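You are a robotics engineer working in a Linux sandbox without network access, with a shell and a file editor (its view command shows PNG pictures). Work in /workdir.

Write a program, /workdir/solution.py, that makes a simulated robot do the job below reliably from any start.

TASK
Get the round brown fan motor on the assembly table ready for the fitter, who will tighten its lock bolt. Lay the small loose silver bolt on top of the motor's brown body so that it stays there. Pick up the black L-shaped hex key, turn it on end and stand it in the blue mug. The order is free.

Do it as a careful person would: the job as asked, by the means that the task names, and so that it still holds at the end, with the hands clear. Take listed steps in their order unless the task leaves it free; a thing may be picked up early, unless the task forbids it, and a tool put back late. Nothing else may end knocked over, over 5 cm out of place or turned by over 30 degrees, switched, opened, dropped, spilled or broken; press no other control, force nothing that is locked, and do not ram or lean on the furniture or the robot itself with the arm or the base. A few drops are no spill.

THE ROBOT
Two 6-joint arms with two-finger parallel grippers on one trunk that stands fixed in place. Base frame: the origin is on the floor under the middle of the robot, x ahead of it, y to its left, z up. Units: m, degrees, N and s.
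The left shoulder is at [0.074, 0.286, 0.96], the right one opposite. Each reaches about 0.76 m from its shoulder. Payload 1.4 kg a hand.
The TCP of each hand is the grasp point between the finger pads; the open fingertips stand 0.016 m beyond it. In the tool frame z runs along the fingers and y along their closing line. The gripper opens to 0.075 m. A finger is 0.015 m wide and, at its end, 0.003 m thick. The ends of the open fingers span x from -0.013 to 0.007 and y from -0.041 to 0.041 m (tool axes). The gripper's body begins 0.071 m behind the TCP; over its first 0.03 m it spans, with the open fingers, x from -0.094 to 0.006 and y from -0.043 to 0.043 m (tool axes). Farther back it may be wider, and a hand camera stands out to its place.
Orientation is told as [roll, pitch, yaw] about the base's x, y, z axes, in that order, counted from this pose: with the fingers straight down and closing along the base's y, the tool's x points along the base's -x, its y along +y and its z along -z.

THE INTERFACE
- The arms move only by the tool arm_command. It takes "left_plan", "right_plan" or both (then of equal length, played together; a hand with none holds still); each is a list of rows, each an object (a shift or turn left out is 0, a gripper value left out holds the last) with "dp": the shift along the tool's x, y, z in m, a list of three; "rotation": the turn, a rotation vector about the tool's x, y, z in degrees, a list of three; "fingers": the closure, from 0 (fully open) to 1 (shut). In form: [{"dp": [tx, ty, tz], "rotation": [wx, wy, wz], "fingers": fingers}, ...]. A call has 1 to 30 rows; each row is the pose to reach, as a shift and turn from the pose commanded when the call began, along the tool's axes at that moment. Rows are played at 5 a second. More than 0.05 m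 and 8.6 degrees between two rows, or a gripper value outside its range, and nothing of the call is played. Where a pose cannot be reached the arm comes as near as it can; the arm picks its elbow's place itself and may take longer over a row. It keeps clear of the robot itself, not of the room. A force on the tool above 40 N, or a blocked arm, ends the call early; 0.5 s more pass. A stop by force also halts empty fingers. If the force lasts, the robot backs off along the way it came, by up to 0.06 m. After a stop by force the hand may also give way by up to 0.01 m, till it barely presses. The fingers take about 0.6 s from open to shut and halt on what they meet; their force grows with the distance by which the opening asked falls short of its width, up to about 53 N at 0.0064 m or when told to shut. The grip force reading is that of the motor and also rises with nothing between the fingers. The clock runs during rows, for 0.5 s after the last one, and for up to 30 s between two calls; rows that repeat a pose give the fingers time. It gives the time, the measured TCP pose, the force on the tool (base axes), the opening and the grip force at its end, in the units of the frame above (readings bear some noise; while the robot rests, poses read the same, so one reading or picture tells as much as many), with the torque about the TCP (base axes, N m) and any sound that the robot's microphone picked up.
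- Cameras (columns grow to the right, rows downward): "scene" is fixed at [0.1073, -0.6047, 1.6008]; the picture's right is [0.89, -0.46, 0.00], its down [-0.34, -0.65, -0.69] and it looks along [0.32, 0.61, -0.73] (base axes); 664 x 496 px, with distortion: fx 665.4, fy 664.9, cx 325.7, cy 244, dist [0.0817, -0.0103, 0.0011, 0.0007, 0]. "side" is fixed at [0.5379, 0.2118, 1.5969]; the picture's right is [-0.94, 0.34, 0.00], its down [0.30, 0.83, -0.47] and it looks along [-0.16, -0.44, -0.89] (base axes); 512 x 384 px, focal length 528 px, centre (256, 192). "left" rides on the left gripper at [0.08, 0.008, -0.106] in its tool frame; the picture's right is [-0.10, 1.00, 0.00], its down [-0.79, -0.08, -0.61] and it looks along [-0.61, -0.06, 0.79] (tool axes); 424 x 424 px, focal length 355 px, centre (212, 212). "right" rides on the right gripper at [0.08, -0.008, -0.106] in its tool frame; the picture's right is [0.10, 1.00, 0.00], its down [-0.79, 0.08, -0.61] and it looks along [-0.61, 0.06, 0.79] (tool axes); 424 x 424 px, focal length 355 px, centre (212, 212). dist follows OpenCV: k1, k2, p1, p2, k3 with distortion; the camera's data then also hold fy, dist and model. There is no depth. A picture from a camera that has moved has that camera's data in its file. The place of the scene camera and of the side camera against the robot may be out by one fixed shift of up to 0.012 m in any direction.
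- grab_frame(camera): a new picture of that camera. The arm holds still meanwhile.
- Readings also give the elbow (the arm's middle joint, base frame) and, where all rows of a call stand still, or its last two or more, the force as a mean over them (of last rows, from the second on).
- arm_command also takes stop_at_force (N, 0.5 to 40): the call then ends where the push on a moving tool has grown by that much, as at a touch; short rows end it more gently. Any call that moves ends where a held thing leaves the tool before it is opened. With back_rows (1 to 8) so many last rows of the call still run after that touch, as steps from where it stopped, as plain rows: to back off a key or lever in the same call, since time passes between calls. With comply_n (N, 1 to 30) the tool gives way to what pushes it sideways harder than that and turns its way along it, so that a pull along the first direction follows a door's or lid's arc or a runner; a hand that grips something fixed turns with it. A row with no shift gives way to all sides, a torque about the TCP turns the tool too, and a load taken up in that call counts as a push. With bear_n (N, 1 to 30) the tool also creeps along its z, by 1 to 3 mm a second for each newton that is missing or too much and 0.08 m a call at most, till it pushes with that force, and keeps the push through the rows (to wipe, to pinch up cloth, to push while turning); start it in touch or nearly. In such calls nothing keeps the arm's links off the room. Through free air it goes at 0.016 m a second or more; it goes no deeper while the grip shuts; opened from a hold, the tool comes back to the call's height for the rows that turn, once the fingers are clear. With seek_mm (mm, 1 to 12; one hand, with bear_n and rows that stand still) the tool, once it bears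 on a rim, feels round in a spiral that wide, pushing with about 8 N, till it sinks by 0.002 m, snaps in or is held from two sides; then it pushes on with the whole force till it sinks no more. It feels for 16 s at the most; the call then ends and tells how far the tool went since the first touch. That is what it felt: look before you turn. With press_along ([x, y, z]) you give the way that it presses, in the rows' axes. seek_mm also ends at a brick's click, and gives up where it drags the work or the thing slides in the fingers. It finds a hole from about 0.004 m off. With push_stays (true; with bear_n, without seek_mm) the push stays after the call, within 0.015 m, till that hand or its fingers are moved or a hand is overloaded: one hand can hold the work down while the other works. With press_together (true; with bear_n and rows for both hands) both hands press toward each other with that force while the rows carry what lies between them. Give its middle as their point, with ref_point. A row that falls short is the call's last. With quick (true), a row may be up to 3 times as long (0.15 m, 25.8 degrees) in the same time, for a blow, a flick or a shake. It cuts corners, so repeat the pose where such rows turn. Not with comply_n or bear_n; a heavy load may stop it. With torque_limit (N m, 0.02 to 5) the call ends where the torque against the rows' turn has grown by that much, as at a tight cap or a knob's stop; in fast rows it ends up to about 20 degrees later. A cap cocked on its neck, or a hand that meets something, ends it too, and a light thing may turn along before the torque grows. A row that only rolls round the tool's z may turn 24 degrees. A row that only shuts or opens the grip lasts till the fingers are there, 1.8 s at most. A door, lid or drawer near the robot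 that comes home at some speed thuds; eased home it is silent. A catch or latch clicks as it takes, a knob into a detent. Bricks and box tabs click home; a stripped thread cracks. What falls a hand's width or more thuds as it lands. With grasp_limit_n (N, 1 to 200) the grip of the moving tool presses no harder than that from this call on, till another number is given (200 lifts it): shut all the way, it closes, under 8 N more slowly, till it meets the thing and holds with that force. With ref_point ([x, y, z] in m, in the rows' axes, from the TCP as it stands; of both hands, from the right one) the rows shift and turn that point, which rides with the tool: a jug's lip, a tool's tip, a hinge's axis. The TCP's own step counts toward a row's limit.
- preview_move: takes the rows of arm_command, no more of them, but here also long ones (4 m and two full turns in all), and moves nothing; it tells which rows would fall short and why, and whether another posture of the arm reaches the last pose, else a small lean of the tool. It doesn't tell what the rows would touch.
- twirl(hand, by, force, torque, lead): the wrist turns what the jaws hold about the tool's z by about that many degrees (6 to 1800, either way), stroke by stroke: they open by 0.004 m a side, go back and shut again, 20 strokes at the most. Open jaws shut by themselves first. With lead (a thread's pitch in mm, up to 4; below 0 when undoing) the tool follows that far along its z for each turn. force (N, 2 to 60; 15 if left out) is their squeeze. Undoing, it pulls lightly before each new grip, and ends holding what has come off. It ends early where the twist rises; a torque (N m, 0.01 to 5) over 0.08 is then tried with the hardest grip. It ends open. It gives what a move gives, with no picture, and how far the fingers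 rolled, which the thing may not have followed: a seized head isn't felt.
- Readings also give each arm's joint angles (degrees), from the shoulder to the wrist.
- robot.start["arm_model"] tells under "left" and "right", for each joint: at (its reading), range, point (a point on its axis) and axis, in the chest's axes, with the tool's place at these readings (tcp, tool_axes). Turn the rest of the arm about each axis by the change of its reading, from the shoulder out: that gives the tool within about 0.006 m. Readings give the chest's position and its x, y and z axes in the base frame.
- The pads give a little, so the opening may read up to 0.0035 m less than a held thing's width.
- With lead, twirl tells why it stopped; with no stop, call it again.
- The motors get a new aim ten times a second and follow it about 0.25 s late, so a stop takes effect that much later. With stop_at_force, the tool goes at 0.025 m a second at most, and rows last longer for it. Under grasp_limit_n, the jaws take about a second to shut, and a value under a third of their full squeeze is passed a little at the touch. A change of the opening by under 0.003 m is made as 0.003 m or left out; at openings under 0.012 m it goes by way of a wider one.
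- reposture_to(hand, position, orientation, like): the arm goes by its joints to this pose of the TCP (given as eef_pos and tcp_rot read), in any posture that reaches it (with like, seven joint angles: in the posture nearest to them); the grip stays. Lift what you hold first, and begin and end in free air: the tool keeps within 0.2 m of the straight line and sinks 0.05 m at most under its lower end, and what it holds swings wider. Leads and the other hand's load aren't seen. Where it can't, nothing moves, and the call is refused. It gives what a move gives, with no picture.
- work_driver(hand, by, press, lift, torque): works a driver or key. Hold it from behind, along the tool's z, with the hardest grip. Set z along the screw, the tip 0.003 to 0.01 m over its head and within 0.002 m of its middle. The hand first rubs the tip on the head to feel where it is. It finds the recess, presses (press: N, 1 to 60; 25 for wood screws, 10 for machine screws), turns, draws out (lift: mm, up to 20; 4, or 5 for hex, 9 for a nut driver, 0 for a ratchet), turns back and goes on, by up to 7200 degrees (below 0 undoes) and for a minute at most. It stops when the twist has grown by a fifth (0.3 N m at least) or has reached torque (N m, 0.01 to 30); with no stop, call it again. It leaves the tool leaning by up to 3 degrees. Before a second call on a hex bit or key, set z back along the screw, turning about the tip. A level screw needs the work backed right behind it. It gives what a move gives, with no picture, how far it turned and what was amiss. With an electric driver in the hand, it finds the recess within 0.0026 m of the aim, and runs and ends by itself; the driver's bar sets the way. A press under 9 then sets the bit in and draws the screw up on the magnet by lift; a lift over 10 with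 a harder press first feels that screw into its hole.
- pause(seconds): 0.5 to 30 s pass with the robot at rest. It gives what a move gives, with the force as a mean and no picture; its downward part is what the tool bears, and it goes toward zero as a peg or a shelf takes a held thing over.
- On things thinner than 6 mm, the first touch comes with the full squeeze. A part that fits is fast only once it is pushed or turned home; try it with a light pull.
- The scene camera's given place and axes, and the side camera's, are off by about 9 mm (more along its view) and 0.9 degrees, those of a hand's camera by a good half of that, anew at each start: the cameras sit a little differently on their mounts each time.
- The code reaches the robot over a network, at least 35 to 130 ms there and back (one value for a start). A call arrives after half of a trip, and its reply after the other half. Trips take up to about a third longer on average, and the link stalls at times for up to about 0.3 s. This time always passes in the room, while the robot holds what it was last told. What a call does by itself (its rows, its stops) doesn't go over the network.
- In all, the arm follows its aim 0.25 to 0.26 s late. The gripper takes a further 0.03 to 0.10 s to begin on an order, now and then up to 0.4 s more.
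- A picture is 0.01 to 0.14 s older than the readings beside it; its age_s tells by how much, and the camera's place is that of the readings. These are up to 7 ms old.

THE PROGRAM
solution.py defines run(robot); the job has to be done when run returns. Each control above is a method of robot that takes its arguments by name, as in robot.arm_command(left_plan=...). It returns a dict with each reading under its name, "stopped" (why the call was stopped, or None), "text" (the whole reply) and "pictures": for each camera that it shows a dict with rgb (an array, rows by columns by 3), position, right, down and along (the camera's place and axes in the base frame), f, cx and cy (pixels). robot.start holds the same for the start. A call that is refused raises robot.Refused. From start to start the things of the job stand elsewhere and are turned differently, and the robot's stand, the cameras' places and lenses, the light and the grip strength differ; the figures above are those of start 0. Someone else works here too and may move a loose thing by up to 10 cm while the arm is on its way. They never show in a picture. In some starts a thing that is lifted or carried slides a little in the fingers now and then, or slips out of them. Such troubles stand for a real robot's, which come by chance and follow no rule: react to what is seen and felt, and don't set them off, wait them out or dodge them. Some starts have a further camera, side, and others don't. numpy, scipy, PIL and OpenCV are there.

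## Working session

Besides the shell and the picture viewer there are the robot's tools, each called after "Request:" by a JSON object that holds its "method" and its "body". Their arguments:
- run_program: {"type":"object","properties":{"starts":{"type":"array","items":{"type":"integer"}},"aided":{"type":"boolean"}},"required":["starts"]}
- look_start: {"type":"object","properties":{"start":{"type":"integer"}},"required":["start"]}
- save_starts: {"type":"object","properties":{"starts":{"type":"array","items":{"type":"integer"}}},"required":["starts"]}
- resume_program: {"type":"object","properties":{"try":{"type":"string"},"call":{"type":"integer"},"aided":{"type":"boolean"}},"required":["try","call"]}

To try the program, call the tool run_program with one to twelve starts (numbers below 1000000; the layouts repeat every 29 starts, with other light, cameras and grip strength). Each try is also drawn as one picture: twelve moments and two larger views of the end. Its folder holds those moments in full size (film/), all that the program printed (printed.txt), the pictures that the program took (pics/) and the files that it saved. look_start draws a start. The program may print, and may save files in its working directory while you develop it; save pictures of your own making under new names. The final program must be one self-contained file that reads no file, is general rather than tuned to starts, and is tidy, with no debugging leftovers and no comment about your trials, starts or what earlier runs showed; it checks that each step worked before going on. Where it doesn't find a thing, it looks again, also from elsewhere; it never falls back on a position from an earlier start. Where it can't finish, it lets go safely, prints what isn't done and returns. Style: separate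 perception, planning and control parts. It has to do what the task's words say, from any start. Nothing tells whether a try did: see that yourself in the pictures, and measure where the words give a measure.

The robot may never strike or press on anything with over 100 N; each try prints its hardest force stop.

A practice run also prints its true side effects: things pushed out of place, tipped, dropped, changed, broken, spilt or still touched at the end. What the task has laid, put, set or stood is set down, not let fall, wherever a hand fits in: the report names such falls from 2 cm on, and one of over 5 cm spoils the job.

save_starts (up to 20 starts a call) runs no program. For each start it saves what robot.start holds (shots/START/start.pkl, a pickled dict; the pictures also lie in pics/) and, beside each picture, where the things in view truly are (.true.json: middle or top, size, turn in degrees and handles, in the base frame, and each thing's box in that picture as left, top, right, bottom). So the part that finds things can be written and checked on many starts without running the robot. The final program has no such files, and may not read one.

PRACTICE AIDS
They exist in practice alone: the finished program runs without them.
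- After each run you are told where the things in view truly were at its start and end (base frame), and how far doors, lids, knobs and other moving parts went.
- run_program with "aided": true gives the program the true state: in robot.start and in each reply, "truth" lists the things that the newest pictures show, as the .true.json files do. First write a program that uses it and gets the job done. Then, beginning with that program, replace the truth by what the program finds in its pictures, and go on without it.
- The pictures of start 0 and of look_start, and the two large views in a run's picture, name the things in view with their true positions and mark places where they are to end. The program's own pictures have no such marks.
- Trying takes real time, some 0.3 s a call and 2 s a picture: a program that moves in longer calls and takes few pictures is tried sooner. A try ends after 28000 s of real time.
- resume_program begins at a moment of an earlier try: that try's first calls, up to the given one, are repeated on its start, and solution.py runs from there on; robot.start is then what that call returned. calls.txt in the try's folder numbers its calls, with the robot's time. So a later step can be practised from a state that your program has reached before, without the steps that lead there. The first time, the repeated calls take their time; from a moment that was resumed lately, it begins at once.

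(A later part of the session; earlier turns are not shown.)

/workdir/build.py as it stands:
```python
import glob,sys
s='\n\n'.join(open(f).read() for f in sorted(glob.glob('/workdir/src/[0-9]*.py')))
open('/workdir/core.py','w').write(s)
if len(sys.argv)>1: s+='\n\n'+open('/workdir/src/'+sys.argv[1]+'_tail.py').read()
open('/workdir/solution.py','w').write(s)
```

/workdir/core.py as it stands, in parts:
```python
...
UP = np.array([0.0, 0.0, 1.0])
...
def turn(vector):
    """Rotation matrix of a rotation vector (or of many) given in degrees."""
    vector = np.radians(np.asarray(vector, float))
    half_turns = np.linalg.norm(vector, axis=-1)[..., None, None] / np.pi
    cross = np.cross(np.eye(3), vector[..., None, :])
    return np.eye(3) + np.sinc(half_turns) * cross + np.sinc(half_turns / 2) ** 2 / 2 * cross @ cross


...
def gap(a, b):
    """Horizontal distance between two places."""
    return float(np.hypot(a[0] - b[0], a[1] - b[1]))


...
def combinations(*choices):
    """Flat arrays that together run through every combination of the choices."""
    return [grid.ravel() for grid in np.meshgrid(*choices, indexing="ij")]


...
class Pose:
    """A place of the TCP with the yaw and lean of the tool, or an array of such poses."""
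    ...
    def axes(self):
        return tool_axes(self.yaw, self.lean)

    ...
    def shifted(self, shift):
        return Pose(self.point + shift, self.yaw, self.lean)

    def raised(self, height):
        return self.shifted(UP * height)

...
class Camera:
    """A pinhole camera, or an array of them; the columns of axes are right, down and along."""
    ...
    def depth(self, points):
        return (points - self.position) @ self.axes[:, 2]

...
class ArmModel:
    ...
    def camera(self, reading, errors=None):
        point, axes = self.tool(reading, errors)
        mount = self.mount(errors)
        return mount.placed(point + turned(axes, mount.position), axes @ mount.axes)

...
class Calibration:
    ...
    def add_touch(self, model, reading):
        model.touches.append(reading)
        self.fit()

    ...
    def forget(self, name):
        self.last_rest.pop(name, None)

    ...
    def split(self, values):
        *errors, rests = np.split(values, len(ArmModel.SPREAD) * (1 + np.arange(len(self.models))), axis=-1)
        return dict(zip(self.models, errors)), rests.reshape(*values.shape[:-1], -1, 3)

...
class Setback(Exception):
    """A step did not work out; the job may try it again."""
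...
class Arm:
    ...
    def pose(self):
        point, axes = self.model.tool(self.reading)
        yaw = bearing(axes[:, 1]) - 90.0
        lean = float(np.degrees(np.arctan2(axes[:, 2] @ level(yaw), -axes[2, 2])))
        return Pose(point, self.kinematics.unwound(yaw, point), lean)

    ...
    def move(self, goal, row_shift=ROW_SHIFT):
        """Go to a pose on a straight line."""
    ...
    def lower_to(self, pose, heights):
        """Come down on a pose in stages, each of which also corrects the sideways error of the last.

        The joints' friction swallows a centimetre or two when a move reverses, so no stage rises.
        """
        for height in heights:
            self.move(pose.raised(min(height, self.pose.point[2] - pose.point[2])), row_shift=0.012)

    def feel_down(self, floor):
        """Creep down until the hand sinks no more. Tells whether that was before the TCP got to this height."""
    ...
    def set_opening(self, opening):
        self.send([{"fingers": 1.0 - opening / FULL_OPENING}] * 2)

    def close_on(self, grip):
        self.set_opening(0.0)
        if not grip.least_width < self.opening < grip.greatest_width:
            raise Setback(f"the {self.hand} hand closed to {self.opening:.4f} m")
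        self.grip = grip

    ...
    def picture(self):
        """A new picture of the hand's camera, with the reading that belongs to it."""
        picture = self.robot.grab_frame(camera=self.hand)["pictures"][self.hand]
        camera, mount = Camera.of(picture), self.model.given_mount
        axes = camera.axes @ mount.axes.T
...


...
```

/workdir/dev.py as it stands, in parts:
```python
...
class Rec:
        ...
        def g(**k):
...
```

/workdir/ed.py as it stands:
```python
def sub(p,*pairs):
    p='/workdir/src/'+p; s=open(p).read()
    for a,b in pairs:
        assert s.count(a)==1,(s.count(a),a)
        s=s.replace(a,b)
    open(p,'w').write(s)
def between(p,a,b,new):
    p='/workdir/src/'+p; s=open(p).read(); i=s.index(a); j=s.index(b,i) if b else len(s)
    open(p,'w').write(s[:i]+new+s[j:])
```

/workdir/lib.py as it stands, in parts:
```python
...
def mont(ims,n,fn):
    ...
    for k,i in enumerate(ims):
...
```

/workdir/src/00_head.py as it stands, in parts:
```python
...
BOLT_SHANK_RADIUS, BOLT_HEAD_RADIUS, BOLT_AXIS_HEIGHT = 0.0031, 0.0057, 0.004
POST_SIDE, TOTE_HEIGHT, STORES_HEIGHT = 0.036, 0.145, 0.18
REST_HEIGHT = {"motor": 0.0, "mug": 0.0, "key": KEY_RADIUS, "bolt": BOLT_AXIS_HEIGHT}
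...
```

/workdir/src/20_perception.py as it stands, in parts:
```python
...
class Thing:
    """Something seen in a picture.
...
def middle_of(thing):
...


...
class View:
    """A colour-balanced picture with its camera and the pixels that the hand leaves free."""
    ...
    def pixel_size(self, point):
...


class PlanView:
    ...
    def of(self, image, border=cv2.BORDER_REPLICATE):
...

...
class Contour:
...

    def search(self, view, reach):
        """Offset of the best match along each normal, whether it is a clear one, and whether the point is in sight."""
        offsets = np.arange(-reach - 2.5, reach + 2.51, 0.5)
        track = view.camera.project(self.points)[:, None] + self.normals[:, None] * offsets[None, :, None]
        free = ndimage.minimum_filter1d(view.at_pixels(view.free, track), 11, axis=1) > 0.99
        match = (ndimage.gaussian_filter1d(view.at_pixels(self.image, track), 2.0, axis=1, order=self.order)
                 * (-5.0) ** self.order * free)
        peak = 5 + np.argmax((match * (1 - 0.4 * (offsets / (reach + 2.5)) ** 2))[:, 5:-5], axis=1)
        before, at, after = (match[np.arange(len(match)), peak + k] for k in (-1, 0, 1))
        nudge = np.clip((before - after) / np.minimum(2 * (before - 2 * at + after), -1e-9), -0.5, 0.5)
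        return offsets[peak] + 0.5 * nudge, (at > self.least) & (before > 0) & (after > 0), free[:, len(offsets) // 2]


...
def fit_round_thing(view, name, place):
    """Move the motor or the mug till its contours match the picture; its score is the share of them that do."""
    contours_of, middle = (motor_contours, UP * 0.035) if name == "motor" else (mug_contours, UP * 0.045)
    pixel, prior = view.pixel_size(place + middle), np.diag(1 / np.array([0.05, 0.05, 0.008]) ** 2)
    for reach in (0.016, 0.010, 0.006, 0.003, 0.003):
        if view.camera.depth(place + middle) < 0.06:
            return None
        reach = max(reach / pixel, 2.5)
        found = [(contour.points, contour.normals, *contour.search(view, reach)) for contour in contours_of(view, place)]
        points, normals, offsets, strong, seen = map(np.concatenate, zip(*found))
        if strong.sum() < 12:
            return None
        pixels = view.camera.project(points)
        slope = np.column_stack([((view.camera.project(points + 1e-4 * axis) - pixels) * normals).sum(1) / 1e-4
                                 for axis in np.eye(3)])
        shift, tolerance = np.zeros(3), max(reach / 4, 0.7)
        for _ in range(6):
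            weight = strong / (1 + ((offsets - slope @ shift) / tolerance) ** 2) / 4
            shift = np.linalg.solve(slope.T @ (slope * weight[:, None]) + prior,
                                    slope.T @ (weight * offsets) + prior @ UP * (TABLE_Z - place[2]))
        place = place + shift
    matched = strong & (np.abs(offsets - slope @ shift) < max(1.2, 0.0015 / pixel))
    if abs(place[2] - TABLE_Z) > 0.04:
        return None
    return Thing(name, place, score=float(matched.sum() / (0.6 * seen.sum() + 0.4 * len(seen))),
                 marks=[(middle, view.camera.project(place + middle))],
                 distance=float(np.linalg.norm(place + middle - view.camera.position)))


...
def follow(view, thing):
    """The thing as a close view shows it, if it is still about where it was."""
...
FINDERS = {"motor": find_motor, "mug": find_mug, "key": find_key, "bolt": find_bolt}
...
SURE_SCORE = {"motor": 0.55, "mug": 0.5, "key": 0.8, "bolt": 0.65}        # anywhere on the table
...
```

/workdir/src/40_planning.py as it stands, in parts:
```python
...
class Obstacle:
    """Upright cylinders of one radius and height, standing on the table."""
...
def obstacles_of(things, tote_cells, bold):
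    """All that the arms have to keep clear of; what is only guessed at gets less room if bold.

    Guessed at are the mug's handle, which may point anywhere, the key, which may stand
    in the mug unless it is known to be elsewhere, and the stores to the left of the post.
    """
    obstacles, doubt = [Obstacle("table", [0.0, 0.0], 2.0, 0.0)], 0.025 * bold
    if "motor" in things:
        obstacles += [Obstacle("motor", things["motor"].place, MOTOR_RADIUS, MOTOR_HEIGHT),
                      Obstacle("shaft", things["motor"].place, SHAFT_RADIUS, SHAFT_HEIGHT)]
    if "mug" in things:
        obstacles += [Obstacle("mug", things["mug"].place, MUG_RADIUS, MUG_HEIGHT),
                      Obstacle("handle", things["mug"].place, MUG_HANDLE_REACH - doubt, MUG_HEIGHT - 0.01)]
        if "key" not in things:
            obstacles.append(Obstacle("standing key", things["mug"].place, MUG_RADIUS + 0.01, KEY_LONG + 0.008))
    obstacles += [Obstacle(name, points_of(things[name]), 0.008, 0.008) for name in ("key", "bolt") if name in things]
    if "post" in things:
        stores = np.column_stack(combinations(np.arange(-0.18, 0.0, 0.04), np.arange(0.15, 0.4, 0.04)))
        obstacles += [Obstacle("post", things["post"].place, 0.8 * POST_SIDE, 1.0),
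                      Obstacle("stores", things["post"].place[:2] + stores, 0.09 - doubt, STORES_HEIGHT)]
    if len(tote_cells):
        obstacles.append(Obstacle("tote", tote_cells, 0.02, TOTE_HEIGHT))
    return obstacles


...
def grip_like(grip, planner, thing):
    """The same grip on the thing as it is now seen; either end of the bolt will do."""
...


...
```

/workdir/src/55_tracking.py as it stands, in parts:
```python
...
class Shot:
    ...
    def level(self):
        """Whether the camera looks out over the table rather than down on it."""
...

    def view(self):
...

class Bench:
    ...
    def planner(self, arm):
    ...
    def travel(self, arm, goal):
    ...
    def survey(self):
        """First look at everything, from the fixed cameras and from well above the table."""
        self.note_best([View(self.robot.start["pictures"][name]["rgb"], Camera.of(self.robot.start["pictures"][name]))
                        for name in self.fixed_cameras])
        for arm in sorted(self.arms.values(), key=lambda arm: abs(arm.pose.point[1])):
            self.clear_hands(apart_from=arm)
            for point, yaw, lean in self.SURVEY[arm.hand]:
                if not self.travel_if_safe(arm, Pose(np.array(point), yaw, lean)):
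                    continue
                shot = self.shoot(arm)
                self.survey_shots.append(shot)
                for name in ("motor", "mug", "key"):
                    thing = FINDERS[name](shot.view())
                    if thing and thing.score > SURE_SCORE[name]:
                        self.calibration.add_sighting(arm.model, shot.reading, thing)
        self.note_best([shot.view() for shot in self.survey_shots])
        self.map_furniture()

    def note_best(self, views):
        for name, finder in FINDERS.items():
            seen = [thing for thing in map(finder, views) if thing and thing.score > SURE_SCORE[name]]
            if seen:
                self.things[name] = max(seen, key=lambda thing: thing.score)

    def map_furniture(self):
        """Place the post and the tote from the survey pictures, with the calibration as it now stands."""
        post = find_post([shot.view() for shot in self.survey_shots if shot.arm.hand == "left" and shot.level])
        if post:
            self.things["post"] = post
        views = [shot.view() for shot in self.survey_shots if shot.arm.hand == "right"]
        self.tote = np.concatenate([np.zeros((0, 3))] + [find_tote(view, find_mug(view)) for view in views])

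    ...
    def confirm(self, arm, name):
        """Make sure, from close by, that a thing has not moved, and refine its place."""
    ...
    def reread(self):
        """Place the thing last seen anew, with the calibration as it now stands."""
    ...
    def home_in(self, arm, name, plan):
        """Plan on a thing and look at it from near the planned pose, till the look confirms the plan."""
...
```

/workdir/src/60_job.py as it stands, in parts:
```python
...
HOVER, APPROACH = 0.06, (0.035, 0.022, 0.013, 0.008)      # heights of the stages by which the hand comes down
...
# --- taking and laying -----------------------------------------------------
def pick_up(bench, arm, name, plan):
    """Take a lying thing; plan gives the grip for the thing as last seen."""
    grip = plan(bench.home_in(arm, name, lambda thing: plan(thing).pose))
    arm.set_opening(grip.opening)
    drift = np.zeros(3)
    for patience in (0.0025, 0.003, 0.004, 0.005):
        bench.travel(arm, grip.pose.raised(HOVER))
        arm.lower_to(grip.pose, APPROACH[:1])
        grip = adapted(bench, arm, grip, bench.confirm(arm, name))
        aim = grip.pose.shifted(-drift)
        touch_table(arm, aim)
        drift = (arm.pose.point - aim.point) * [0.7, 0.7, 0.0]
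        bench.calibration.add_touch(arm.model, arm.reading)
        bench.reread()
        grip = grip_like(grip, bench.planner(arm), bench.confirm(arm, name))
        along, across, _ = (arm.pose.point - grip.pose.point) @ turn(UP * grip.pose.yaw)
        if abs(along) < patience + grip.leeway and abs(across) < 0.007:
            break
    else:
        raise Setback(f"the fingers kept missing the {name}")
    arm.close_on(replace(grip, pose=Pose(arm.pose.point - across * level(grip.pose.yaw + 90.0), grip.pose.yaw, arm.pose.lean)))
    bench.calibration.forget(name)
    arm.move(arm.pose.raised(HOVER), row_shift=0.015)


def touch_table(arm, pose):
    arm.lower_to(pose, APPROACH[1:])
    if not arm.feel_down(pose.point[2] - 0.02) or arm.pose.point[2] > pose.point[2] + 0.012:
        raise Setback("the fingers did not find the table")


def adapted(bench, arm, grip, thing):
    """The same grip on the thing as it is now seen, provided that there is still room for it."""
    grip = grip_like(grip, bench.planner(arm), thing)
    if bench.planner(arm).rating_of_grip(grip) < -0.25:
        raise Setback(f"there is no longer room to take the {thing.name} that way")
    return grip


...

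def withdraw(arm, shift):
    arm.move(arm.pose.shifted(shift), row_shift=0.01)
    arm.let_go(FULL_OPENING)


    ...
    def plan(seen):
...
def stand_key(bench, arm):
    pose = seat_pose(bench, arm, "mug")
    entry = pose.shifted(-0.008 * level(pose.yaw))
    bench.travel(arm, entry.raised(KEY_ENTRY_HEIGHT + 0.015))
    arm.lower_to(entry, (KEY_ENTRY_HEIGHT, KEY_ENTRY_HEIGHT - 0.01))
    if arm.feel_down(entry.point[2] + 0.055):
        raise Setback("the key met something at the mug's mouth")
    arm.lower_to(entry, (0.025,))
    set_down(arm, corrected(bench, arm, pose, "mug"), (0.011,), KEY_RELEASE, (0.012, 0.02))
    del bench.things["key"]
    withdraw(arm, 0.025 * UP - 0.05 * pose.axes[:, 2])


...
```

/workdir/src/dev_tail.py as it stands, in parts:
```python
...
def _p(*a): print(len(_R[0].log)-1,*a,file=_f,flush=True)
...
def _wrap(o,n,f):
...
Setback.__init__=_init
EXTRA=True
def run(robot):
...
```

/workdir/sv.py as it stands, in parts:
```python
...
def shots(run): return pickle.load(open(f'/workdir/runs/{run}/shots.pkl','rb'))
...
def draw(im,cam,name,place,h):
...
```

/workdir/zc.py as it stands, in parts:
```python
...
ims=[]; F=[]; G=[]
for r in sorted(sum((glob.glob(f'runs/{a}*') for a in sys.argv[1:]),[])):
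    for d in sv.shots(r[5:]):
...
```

View /workdir/view/a.png

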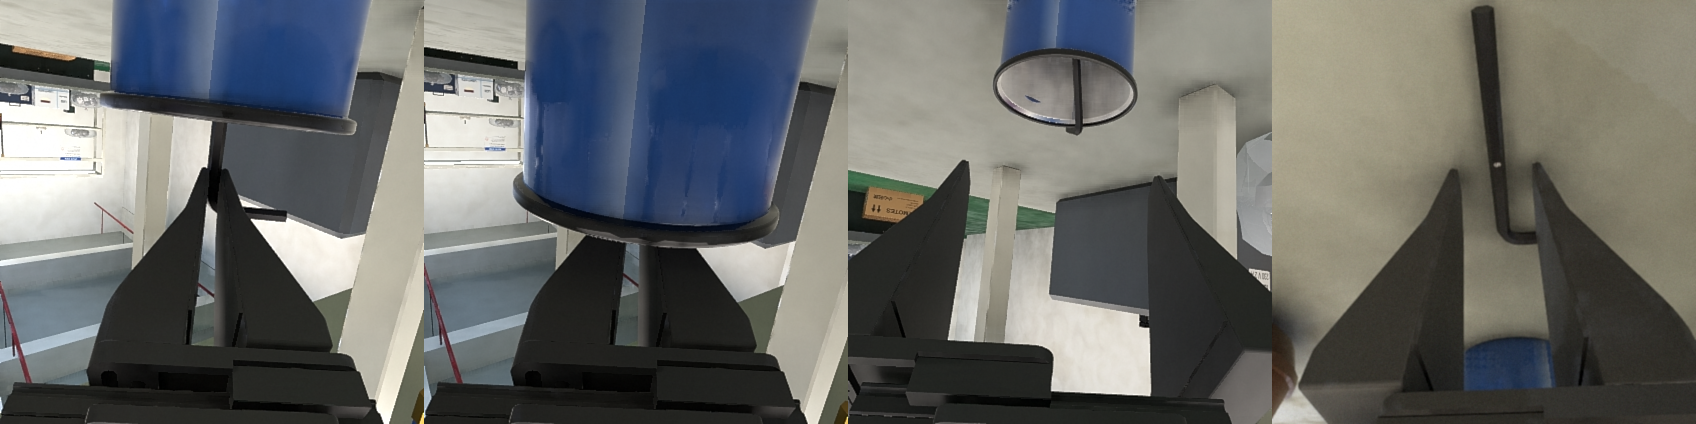

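```bash
cd /workdir; cat > e.py <<'EOF'
from ed import *
between('60_job.py','def pick_up(','def adapted(','''def pick_up(bench, arm, name, plan):
    """Take a lying thing; plan gives the grip for the thing as last seen."""
    grip = plan(bench.home_in(arm, name, lambda thing: plan(thing).pose))
    arm.set_opening(grip.opening)
    bench.travel(arm, grip.pose.raised(HOVER))
    arm.lower_to(grip.pose, APPROACH[:1])
    arm.close_on(straddle(bench, arm, adapted(bench, arm, grip, bench.confirm(arm, name))))
    bench.calibration.forget(name)
    arm.move(arm.pose.raised(HOVER), row_shift=0.015)


def straddle(bench, arm, grip):
    """Set the fingertips on the table till a picture shows the thing between them. Gives the grip as it will be."""
    aim = grip.pose
    for tolerance in (0.0025, 0.003, 0.004, 0.005):
        arm.lower_to(aim, APPROACH)
        if not arm.feel_down(aim.point[2] - 0.02) or arm.pose.point[2] > aim.point[2] + 0.012:
            raise Setback(f"the fingers did not find the table at the {grip.thing.name}")
        drift = (arm.pose.point - aim.point) * [1, 1, 0]
        bench.calibration.add_touch(arm.model, arm.reading)
        bench.reread()
        grip = grip_like(grip, bench.planner(arm), bench.confirm(arm, grip.thing.name))
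        along, across, _ = (arm.pose.point - grip.pose.point) @ turn(UP * grip.pose.yaw)
        if abs(along) < tolerance + grip.leeway and abs(across) < 0.007:
            centred = arm.pose.point - across * level(grip.pose.yaw + 90.0)
            return replace(grip, pose=Pose(centred, grip.pose.yaw, arm.pose.lean))
        aim = grip.pose.shifted(-0.7 * drift)
        arm.move(aim.raised(HOVER))
    raise Setback(f"the fingers kept missing the {grip.thing.name}")


''')
sub('60_job.py',("""def withdraw(arm, shift):
    arm.move(arm.pose.shifted(shift), row_shift=0.01)
""","""def withdraw(arm, *shifts):
    for shift in shifts:
        arm.move(arm.pose.shifted(shift), row_shift=0.01)
"""),
("withdraw(arm, 0.025 * UP - 0.05 * pose.axes[:, 2])","withdraw(arm, 0.014 * UP - 0.022 * pose.axes[:, 2], 0.045 * UP - 0.02 * pose.axes[:, 2])"))
sub('55_tracking.py',
('''        self.note_best([View(self.robot.start["pictures"][name]["rgb"], Camera.of(self.robot.start["pictures"][name]))
                        for name in self.fixed_cameras])
''','''        pictures = [self.robot.start["pictures"][name] for name in self.fixed_cameras]
        fixed_views = [View(picture["rgb"], Camera.of(picture)) for picture in pictures]
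        self.note_best(fixed_views)
'''),
("self.note_best([shot.view() for shot in self.survey_shots])","self.note_best(fixed_views + [shot.view() for shot in self.survey_shots])"))
between('55_tracking.py','    def note_best(','    def map_furniture','''    def note_best(self, views):
        """Place each thing where the most views agree on it, as a sure and close one shows it."""
        for name, finder in FINDERS.items():
            seen = [(thing, view.camera.depth(thing.place)) for view in views if (thing := finder(view))]
            votes = [sum(other.score for other, _ in seen if gap(middle_of(other), middle_of(thing)) < 0.06)
                     for thing, _ in seen]
            if max(votes, default=0.0) > SURE_SCORE[name]:
                ranks = [vote + thing.score - distance for vote, (thing, distance) in zip(votes, seen)]
                self.things[name] = seen[int(np.argmax(ranks))][0]

''')
sub('40_planning.py',("""        stores = np.column_stack(combinations(np.arange(-0.18, 0.0, 0.04), np.arange(0.15, 0.4, 0.04)))
        obstacles += [Obstacle("post", things["post"].place, 0.8 * POST_SIDE, 1.0),
                      Obstacle("stores", things["post"].place[:2] + stores, 0.09 - doubt, STORES_HEIGHT)]
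""","""        stores = things["post"].place[:2] + np.column_stack(combinations(np.arange(-0.18, 0.0, 0.04), np.arange(0.15, 0.4, 0.04)))
        obstacles += [Obstacle("post", things["post"].place, 0.8 * POST_SIDE, 1.0),
                      Obstacle("stores", stores, 0.09 - doubt, STORES_HEIGHT),
                      Obstacle("back stores", stores + [0.15, 0.02], 0.09 - doubt, 1.0)]
"""))
sub('00_head.py',("0.036, 0.145, 0.18","0.036, 0.145, 0.19"))
sub('dev_tail.py',("EXTRA=True","_wrap(globals(),'straddle',lambda r,b,a,g:_p('along',round(float((a.pose.point-grip_like(g,b.planner(a),b.things[g.thing.name]).pose.point)@level(r.pose.yaw))*1e3,1),g.thing.name))\nEXTRA=True"))
EOF
python3 e.py; python3 build.py dev; timeout 500 python3 cov2.py 2>&1 | cut -c1-170 | tail -30
```

```text
 0 bolt r  0.60  -5>30 | key r  0.29   4>70 (0s)
 1 bolt r  0.99  10>30 | key l  0.66  -8>67 (0s)
 2 bolt r  1.00  10>30 | key l  0.31   0>66 (0s)
 3 bolt r  0.79  -5>30 | key l  0.14  -4>68 SHIFT l w0.74 l20 d0.04 t32 then 1.00 (1s)
 4 bolt r  1.00  10>30 | key r  1.00  -8>70 (0s)
 5 bolt r  1.00  10>30 | key r  0.39   0>75 (0s)
 6 bolt r  0.79  25>30 | key l  1.00  -8>70 (0s)
 7 bolt r  1.00  10>30 | key l  0.51  -4>68 (0s)
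 8 bolt r  1.00  10>30 | key l  0.65   0>69 (0s)
 9 bolt r  1.00  10>30 | key l  0.98  -8>70 (0s)
10 bolt r  1.00  10>30 | key r  0.51  -4>68 (0s)
11 bolt r  1.00  10>30 | key r  1.00  -8>70 (0s)
12 bolt r  1.00  10>30 | key r  1.00  -8>70 (0s)
13 bolt r  0.81  25>30 | key  SHIFT l w0.84 l20 d0.01 t34 then 0.29 (4s)
14 bolt r  1.00  10>30 | key  SHIFT l w0.90 l10 d0.03 t-65 then 0.94 (2s)
15 bolt r  1.00  10>30 | key r  0.81 -24>54 (0s)
16 bolt r  0.79  15>42 | key l -0.31   8>74 SHIFT l w0.97 l10 d0.01 t17 then 0.85 (2s)
17 bolt r  0.94  10>35 | key l  0.05   8>74 SHIFT l w0.97 l10 d0.01 t-65 then 0.92 (2s)
18 bolt l  1.00  10>30 | key l  0.06   4>70 SHIFT l w0.91 l10 d0.22 t81 then 1.00 (2s)
19 bolt r  0.88  10>40 | key l  1.00  -8>70 (0s)
20 bolt r  1.00  10>30 | key l  0.38  -8>70 (1s)
21 bolt r  1.00  10>30 | key  SHIFT l w0.13 l10 d0.30 t3 then 0.90 (1s)
22 bolt r  0.84  20>30 | key l  0.10  -4>74 ideal 0.49 (1s)
23 bolt r  1.00  10>30 | key l  0.85 -12>66 (0s)
24 bolt l  1.00  10>30 | key l  0.53   0>72 (0s)
25 bolt r  0.94  10>35 | key  SHIFT r w0.60 l40 d0.05 t2 then 0.89 (2s)
26 bolt r  0.94  10>35 | key l  0.57  -4>71 (0s)
27 bolt r  1.00  10>30 | key l  0.81  -4>71 (0s)
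28 bolt r  1.00  10>30 | key r  0.70 -12>66 (0s)
```

```bash
cd /workdir; python3 build.py; grep -c "dev" solution.py; wc -l solution.py
```

```text
0
1906 solution.py
```

Request:
{"method": "run_program", "body": {"starts": [192,193,194,195,196,197,198,199,200,201,202,203]}}

```text
start 192: the program ran to its end; ended at 154 s after 122 calls; force stops 0; side effects: none; picture: runs/018_start192/film.png
truly, at the start (base frame, m): mounting bolt middle [0.358, -0.098, 0.784], turned -64.0 degrees; fan motor middle [0.542, -0.034, 0.837], turned -146.0 degrees; hex key middle [0.319, 0.248, 0.782], turned -61.0 degrees; mug top [0.468, 0.179, 0.784], turned -82.0 degrees; enamel mug middle [0.47, 0.164, 0.82], turned -82.0 degrees
truly, at the end (base frame, m): fan motor middle [0.542, -0.034, 0.837], turned -146.0 degrees; hex key middle [0.491, 0.171, 0.831], turned 172.0 degrees; mug top [0.468, 0.179, 0.784], turned -82.0 degrees; bale of parts middle [0.466, 0.567, 0.871], turned -93.0 degrees; parts tote middle [0.469, -0.7, 0.85], turned -91.0 degrees

start 193: the program ran to its end; ended at 128 s after 90 calls; force stops 0; side effects: none; picture: runs/018_start193/film.png
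truly, at the start (base frame, m): mounting bolt middle [0.378, -0.245, 0.784], turned 18.0 degrees; fan motor middle [0.641, -0.006, 0.837], turned -109.0 degrees; hex key middle [0.457, 0.15, 0.782], turned 91.0 degrees; mug top [0.576, 0.215, 0.784], turned -102.0 degrees; enamel mug middle [0.573, 0.2, 0.82], turned -102.0 degrees
truly, at the end (base frame, m): mounting bolt middle [0.617, -0.014, 0.839], turned 111.0 degrees; fan motor middle [0.641, -0.006, 0.837], turned -109.0 degrees; hex key middle [0.599, 0.225, 0.83], turned -143.0 degrees; mug top [0.576, 0.215, 0.784], turned -102.0 degrees; bale of parts middle [0.566, 0.517, 0.871], turned -93.0 degrees; parts tote middle [0.537, -0.704, 0.85], turned -91.0 degrees

start 194: the program ran to its end; ended at 127 s after 92 calls; force stops 0; side effects: none; picture: runs/018_start194/film.png
truly, at the start (base frame, m): mounting bolt middle [0.445, -0.222, 0.784], turned 35.0 degrees; fan motor middle [0.536, -0.011, 0.837], turned 98.0 degrees; hex key middle [0.347, 0.076, 0.782], turned 41.0 degrees; enamel mug middle [0.583, 0.151, 0.82], turned 172.0 degrees
truly, at the end (base frame, m): mounting bolt middle [0.596, -0.041, 0.839], turned 116.0 degrees; fan motor middle [0.619, -0.029, 0.837], turned 97.0 degrees; hex key middle [0.624, 0.16, 0.821], turned 39.0 degrees; bale of parts middle [0.516, 0.517, 0.871], turned -93.0 degrees; parts tote middle [0.487, -0.708, 0.85], turned -91.0 degrees

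start 195: the program ran to its end; ended at 249 s after 190 calls; force stops 0; side effects: none; picture: runs/018_start195/film.png
truly, at the start (base frame, m): mounting bolt middle [0.387, -0.223, 0.784], turned -8.0 degrees; fan motor middle [0.353, -0.057, 0.837], turned 92.0 degrees; hex key middle [0.321, 0.295, 0.782], turned 117.0 degrees; mug top [0.448, 0.19, 0.784], turned 27.0 degrees; enamel mug middle [0.461, 0.197, 0.82], turned 27.0 degrees; bale of parts middle [0.466, 0.617, 0.871], turned -93.0 degrees
truly, at the end (base frame, m): mounting bolt middle [0.339, -0.071, 0.839], turned -49.0 degrees; fan motor middle [0.353, -0.057, 0.837], turned 92.0 degrees; hex key middle [0.464, 0.214, 0.82], turned 68.0 degrees; mug top [0.448, 0.19, 0.784], turned 27.0 degrees; parts tote middle [0.379, -0.65, 0.85], turned -91.0 degrees; bale of parts middle [0.466, 0.617, 0.871], turned -93.0 degrees; enamel mug middle [0.461, 0.197, 0.82], turned 27.0 degrees
Setback: the left hand is empty
Setback: the right arm was stopped: stopped in row 4 (right hand): the held thing left the tool; the commanded pose is now the measured one

start 196: the program ran to its end; ended at 123 s after 93 calls; force stops 0; side effects: none; picture: runs/018_start196/film.png
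truly, at the start (base frame, m): mounting bolt middle [0.499, -0.198, 0.784], turned 121.0 degrees; fan motor middle [0.553, -0.052, 0.837], turned 81.0 degrees; hex key middle [0.453, 0.131, 0.782], turned -57.0 degrees; mug top [0.537, 0.252, 0.784], turned 167.0 degrees; enamel mug middle [0.522, 0.255, 0.82], turned 167.0 degrees
truly, at the end (base frame, m): mounting bolt middle [0.529, -0.062, 0.839], turned 114.0 degrees; fan motor middle [0.553, -0.052, 0.837], turned 81.0 degrees; hex key middle [0.559, 0.271, 0.827], turned 13.0 degrees; mug top [0.537, 0.252, 0.784], turned 167.0 degrees; bale of parts middle [0.516, 0.567, 0.871], turned -93.0 degrees

start 197: the program ran to its end; ended at 149 s after 108 calls; force stops 0; side effects: none; picture: runs/018_start197/film.png
truly, at the start (base frame, m): mounting bolt middle [0.373, -0.339, 0.784], turned 169.0 degrees; fan motor middle [0.375, -0.148, 0.837], turned 162.0 degrees; hex key middle [0.362, 0.139, 0.782], turned -84.0 degrees; mug top [0.542, 0.139, 0.784], turned 69.0 degrees; enamel mug middle [0.547, 0.153, 0.82], turned 69.0 degrees
truly, at the end (base frame, m): mounting bolt middle [0.357, -0.156, 0.839], turned 115.0 degrees; fan motor middle [0.375, -0.148, 0.837], turned 162.0 degrees; hex key middle [0.57, 0.131, 0.821], turned 6.0 degrees; mug top [0.542, 0.139, 0.784], turned 69.0 degrees; bale of parts middle [0.466, 0.567, 0.871], turned -93.0 degrees; parts tote middle [0.437, -0.838, 0.85], turned -91.0 degrees
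Setback: the key is no longer where it was

start 198: the program ran to its end; ended at 272 s after 209 calls; force stops 0; side effects: none; picture: runs/018_start198/film.png
truly, at the start (base frame, m): mounting bolt middle [0.297, -0.142, 0.784], turned 142.0 degrees; fan motor middle [0.54, -0.015, 0.837], turned 165.0 degrees; hex key middle [0.323, 0.241, 0.782], turned 159.0 degrees; mug top [0.535, 0.191, 0.784], turned -109.0 degrees; enamel mug middle [0.53, 0.177, 0.82], turned -109.0 degrees; bale of parts middle [0.466, 0.567, 0.871], turned -93.0 degrees; parts tote middle [0.517, -0.7, 0.85], turned -91.0 degrees
truly, at the end (base frame, m): mounting bolt middle [0.518, 0.003, 0.839], turned -124.0 degrees; fan motor middle [0.54, -0.015, 0.837], turned 166.0 degrees; hex key middle [0.53, 0.221, 0.82], turned 104.0 degrees; mug top [0.531, 0.191, 0.784], turned -104.0 degrees; bale of parts middle [0.466, 0.567, 0.871], turned -93.0 degrees; parts tote middle [0.517, -0.7, 0.85], turned -91.0 degrees
Setback: the mug is no longer where it was
Setback: the mug is no longer where it was
Setback: the mug is no longer where it was
Setback: the mug is no longer where it was

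start 199: the program ran to its end; ended at 198 s after 143 calls; force stops 0; side effects: none; picture: runs/018_start199/film.png
truly, at the start (base frame, m): mounting bolt middle [0.383, -0.232, 0.784], turned 7.0 degrees; fan motor middle [0.661, -0.133, 0.837], turned -61.0 degrees; hex key middle [0.546, 0.086, 0.782], turned 58.0 degrees; mug top [0.665, 0.102, 0.784], turned -29.0 degrees; enamel mug middle [0.678, 0.095, 0.82], turned -29.0 degrees
truly, at the end (base frame, m): mounting bolt middle [0.643, -0.136, 0.839], turned 105.0 degrees; fan motor middle [0.661, -0.133, 0.837], turned -61.0 degrees; hex key middle [0.687, 0.1, 0.83], turned -173.0 degrees; mug top [0.665, 0.102, 0.784], turned -29.0 degrees; bale of parts middle [0.566, 0.517, 0.871], turned -93.0 degrees

start 200: the program ran to its end; ended at 168 s after 122 calls; force stops 0; side effects: none; picture: runs/018_start200/film.png
truly, at the start (base frame, m): mounting bolt middle [0.56, -0.266, 0.784], turned -116.0 degrees; fan motor middle [0.62, -0.022, 0.837], turned 14.0 degrees; hex key middle [0.492, 0.144, 0.782], turned 86.0 degrees; mug top [0.662, 0.24, 0.784], turned 0.0 degrees; enamel mug middle [0.677, 0.24, 0.82], turned 0.0 degrees
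truly, at the end (base frame, m): mounting bolt middle [0.599, -0.033, 0.839], turned -63.0 degrees; fan motor middle [0.62, -0.022, 0.837], turned 13.0 degrees; hex key middle [0.686, 0.25, 0.823], turned 53.0 degrees; mug top [0.662, 0.24, 0.784], turned 0.0 degrees; bale of parts middle [0.516, 0.617, 0.871], turned -93.0 degrees
Setback: the left arm was stopped: stopped in row 4 (left hand): the held thing left the tool; the commanded pose is now the measured one

start 201: the program ran to its end; ended at 127 s after 92 calls; force stops 0; side effects: none; picture: runs/018_start201/film.png
truly, at the start (base frame, m): mounting bolt middle [0.419, -0.167, 0.784], turned 91.0 degrees; fan motor middle [0.489, 0.024, 0.837], turned -83.0 degrees; hex key middle [0.357, 0.182, 0.782], turned -81.0 degrees; mug top [0.528, 0.198, 0.784], turned -177.0 degrees; enamel mug middle [0.513, 0.197, 0.82], turned -177.0 degrees; parts tote middle [0.452, -0.7, 0.85], turned -91.0 degrees
truly, at the end (base frame, m): mounting bolt middle [0.469, 0.013, 0.839], turned 127.0 degrees; fan motor middle [0.489, 0.024, 0.837], turned -83.0 degrees; hex key middle [0.549, 0.193, 0.829], turned 169.0 degrees; mug top [0.528, 0.198, 0.784], turned -177.0 degrees; bale of parts middle [0.516, 0.567, 0.871], turned -93.0 degrees; parts tote middle [0.452, -0.7, 0.85], turned -91.0 degrees

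start 202: the program ran to its end; ended at 117 s after 86 calls; force stops 0; side effects: none; picture: runs/018_start202/film.png
truly, at the start (base frame, m): mounting bolt middle [0.456, -0.296, 0.784], turned -115.0 degrees; fan motor middle [0.597, -0.126, 0.837], turned -143.0 degrees; hex key middle [0.443, 0.004, 0.782], turned -77.0 degrees; mug top [0.431, 0.166, 0.784], turned 128.0 degrees; enamel mug middle [0.422, 0.178, 0.82], turned 128.0 degrees
truly, at the end (base frame, m): mounting bolt middle [0.578, -0.132, 0.839], turned -71.0 degrees; fan motor middle [0.597, -0.126, 0.837], turned -143.0 degrees; hex key middle [0.446, 0.192, 0.82], turned 72.0 degrees; mug top [0.431, 0.166, 0.784], turned 128.0 degrees; bale of parts middle [0.516, 0.617, 0.871], turned -93.0 degrees; parts tote middle [0.487, -0.818, 0.85], turned -91.0 degrees

start 203: the program ran to its end; ended at 128 s after 99 calls; force stops 0; side effects: none; picture: runs/018_start203/film.png
truly, at the start (base frame, m): mounting bolt middle [0.499, -0.289, 0.784], turned 179.0 degrees; fan motor middle [0.469, -0.188, 0.837], turned 175.0 degrees; hex key middle [0.413, -0.058, 0.782], turned 179.0 degrees; bale of parts middle [0.516, 0.567, 0.871], turned -93.0 degrees
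truly, at the end (base frame, m): mounting bolt middle [0.448, -0.195, 0.839], turned -71.0 degrees; fan motor middle [0.469, -0.188, 0.837], turned 175.0 degrees; hex key middle [0.614, -0.026, 0.822], turned -160.0 degrees; bale of parts middle [0.516, 0.567, 0.871], turned -93.0 degrees
```

View /workdir/runs/018_start192/film.png

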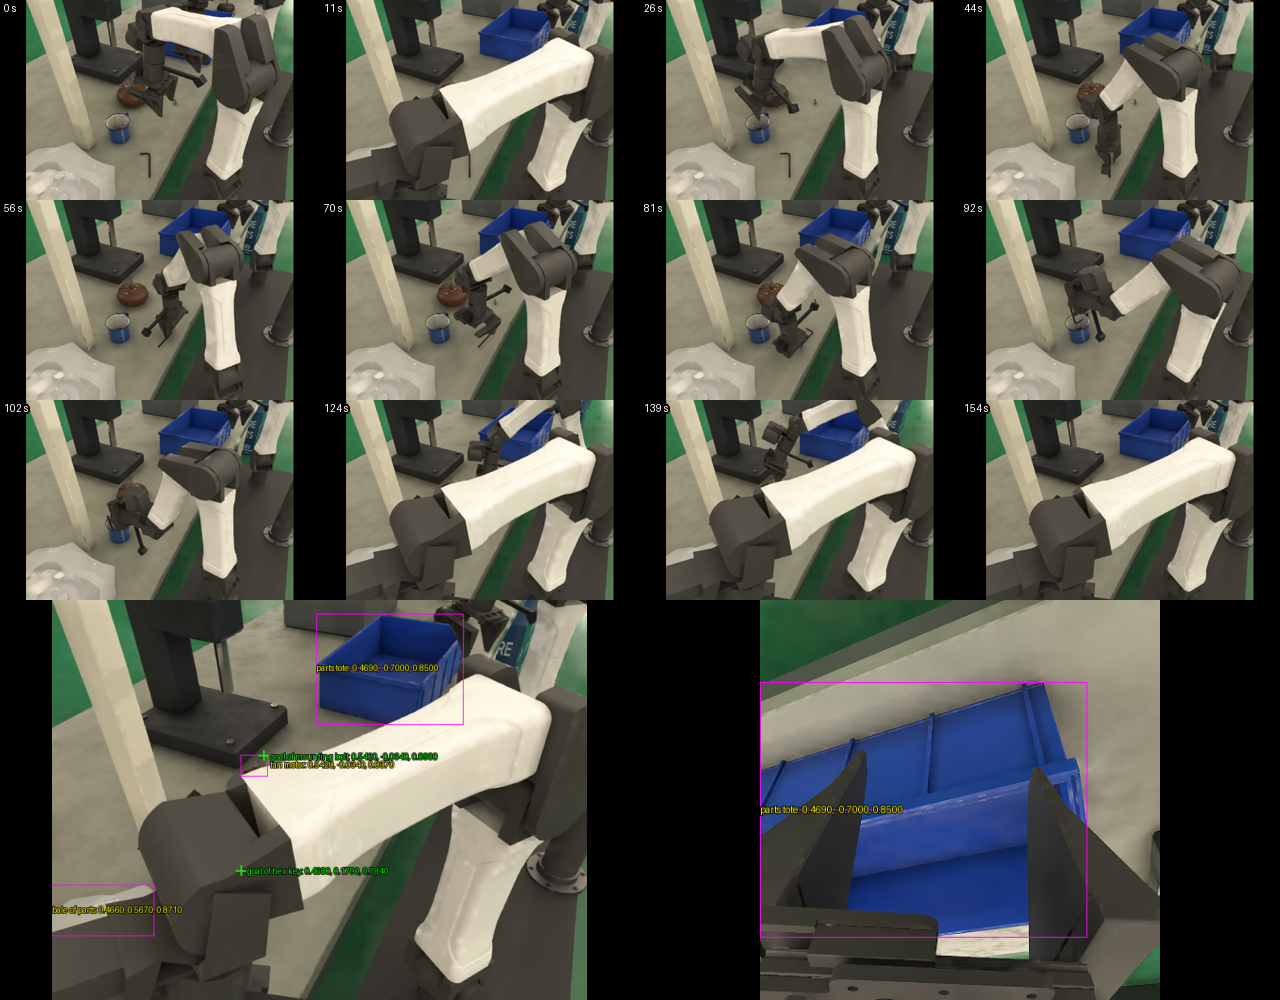

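```bash
cd /workdir; ls runs/018_start192 runs/018_start192/pics | head -60 | tr '\n' ' '; ls runs/018_start198/pics | grep png | tr '\n' ' '
```

```text
runs/018_start192: calls.txt film film.png pics printed.txt solution.py  runs/018_start192/pics: 000_left.json 000_left.png 000_right.json 000_right.png 000_scene.json 000_scene.png 000_side.json 000_side.png 004_right.json 004_right.png 006_right.json 006_right.png 010_left.json 010_left.png 012_left.json 012_left.png 015_left.json 015_left.png 017_left.json 017_left.png 020_left.json 020_left.png 022_left.json 022_left.png 024_left.json 024_left.png 027_left.json 027_left.png 031_left.json 031_left.png 041_left.json 041_left.png 058_left.json 058_left.png 060_left.json 060_left.png 063_left.json 063_left.png 067_left.json 067_left.png 075_left.json 075_left.png 081_left.json 081_left.png 090_left.json 090_left.png 103_left.json 103_left.png 108_right.json 108_right.png 110_right.json 000_left.png 000_right.png 000_scene.png 000_side.png 003_left.png 006_left.png 008_left.png 011_left.png 015_right.png 017_right.png 022_left.png 025_left.png 027_left.png 032_left.png 040_left.png 045_left.png 055_left.png 060_left.png 071_left.png 089_left.png 091_left.png 093_left.png 098_left.png 106_left.png 111_left.png 121_left.png 126_left.png 136_left.png 156_right.png 158_right.png 162_right.png 166_right.png 174_right.png 180_right.png 188_right.png 198_right.png 204_left.png 206_left.png 208_left.png 213_left.png 220_left.png 225_left.png 228_left.png 239_left.png 
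```

```bash
cd /workdir; python3 - <<'EOF'
import lib,glob,cv2
from PIL import Image; import numpy as np
fs=[sorted(glob.glob('runs/018_start192/pics/*.png'))[-1]]+[f'runs/018_start198/pics/{n}_left.png' for n in('045','055','060','071','111','121','126','136')]+['runs/018_start198/pics/188_right.png']
ims=[]
for f in fs:
    im=cv2.resize(np.array(Image.open(f).convert('RGB')),None,fx=.75,fy=.75,interpolation=cv2.INTER_AREA); cv2.putText(im,f[14:17]+':'+f[23:26],(3,14),0,.5,(255,255,0),1); ims.append(im)
lib.mont(ims,5,'view/a.png')
EOF
```

```text
(no output)
```

View /workdir/view/a.png

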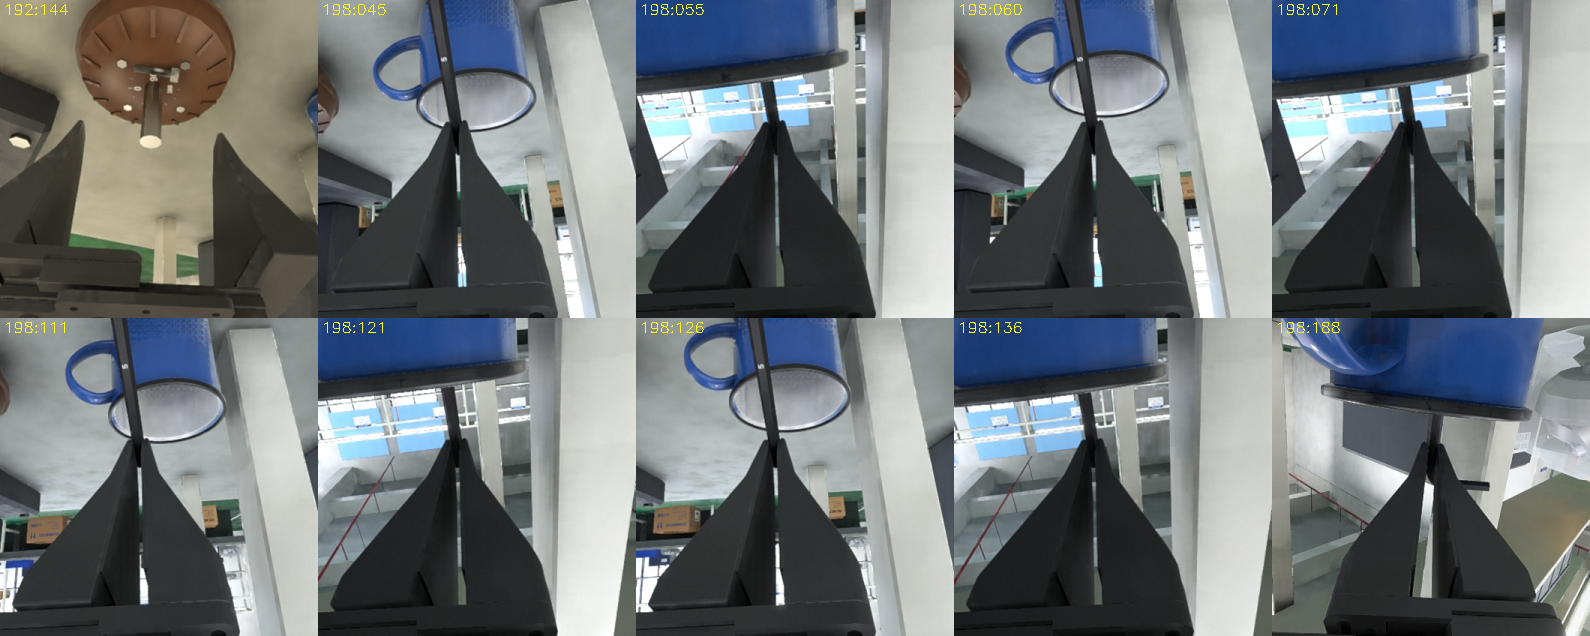

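```bash
cd /workdir; cat > e.py <<'EOF'
from ed import *
sub('20_perception.py',
('''    def search(self, view, reach):
        """Offset of the best match along each normal, whether it is a clear one, and whether the point is in sight."""
''','''    def search(self, view, reach, unit):
        """Offset of the best match along each normal, whether it is a clear one, and whether the point is in sight.

        The reach and the offsets count in units of so many pixels.
        """
'''),
("self.normals[:, None] * offsets[None, :, None]","unit * self.normals[:, None] * offsets[None, :, None]"),
("""    pixel, prior = view.pixel_size(place + middle), np.diag(1 / np.array([0.05, 0.05, 0.008]) ** 2)
    for reach in (0.016, 0.010, 0.006, 0.003, 0.003):
        if view.camera.depth(place + middle) < 0.06:
            return None
        reach = max(reach / pixel, 2.5)
        found = [(contour.points, contour.normals, *contour.search(view, reach)) for contour in contours_of(view, place)]
""","""    prior = np.diag(1 / np.array([0.05, 0.05, 0.008]) ** 2)
    for reach in (0.016, 0.010, 0.006, 0.003, 0.003):
        if view.camera.depth(place + middle) < 0.06:
            return None
        grain = max(view.pixel_size(place + middle), 0.0007)
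        reach, unit = max(reach / grain, 2.5), grain / view.pixel_size(place + middle)
        found = [(contour.points, contour.normals, *contour.search(view, reach, unit))
                 for contour in contours_of(view, place)]
"""),
("* normals).sum(1) / 1e-4\n                                 for axis in np.eye(3)])","* normals).sum(1)\n                                 for axis in np.eye(3)]) / (1e-4 * unit)"),
("max(1.2, 0.0015 / pixel)","max(1.2, 0.0015 / grain)"))
EOF
python3 e.py; python3 build.py dev; cat > mf.py <<'EOF'
"mf.py runs: mug fit on the confirm and seat pictures; also from displaced starts"
import sys,glob,sv,lib,os
from core import *
ims=[];S={'mug':[],'feel':[]};B=[]
for r in sorted(sum((glob.glob(f'runs/{a}*') for a in sys.argv[1:]),[])):
    p=None
    for d in sv.shots(r[5:]):
        if d['name']=='mug' and not d.get('confirm') and d['found']: p=d['found'][0]; continue
        if p is None or not(d['name']=='mug' and d.get('confirm') or d['name']=='feel' and d['opening']<.01 and d['read'][1][2,2]>-.7 and d['read'][0][2]>.84): continue
        v=sv.view(d); t=fit_round_thing(v,'mug',p); S[d['name']].append((round(t.score,2),round(gap(t.place,p)*1e3)) if t else (0,0))
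        if d['name']=='feel':
            for a in range(0,360,45):
                q=p+.035*level(a); u=follow(v,Thing('mug',q)); B.append(round(u.score,2) if u else 0)
            im=d['rgb'].copy()
            if t: sv.draw(im,v.camera,'mug',t.place,0)
            cv2.putText(im,f"{r.split('start')[1]} {S['feel'][-1]}",(3,20),0,.7,(255,255,0),2); ims.append((S['feel'][-1][0],cv2.resize(im,None,fx=.6,fy=.6,interpolation=cv2.INTER_AREA)))
for k,v in S.items(): print(k,sorted(v))
print(sorted(B)[::-1][:8],len(B)); ims.sort(key=lambda x:x[0]); lib.mont([i for _,i in ims[:6]],6,'view/a.png')
EOF
python3 mf.py 015 016 017
```

```text
mug [(0.47, 2), (0.48, 7), (0.51, 8), (0.51, 14), (0.53, 2), (0.53, 3), (0.55, 1), (0.55, 6), (0.57, 2), (0.57, 2), (0.6, 3), (0.61, 2), (0.61, 3), (0.61, 12), (0.62, 2), (0.62, 3), (0.62, 6), (0.63, 6), (0.64, 4), (0.64, 4), (0.64, 7), (0.65, 1), (0.66, 2), (0.66, 3), (0.67, 1), (0.68, 12)]
feel [(0.33, 4), (0.4, 3), (0.42, 16), (0.43, 6), (0.45, 3), (0.45, 4), (0.48, 12), (0.5, 2), (0.51, 6), (0.52, 4), (0.52, 7), (0.53, 2), (0.53, 4), (0.54, 1), (0.55, 3), (0.55, 4), (0.57, 2), (0.58, 2), (0.58, 4), (0.59, 1), (0.59, 6), (0.6, 3), (0.62, 5), (0.66, 4), (0.67, 2), (0.68, 1)]
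[0.59, 0.52, 0.51, 0.5, 0.48, 0.47, 0.47, 0.47] 208
```

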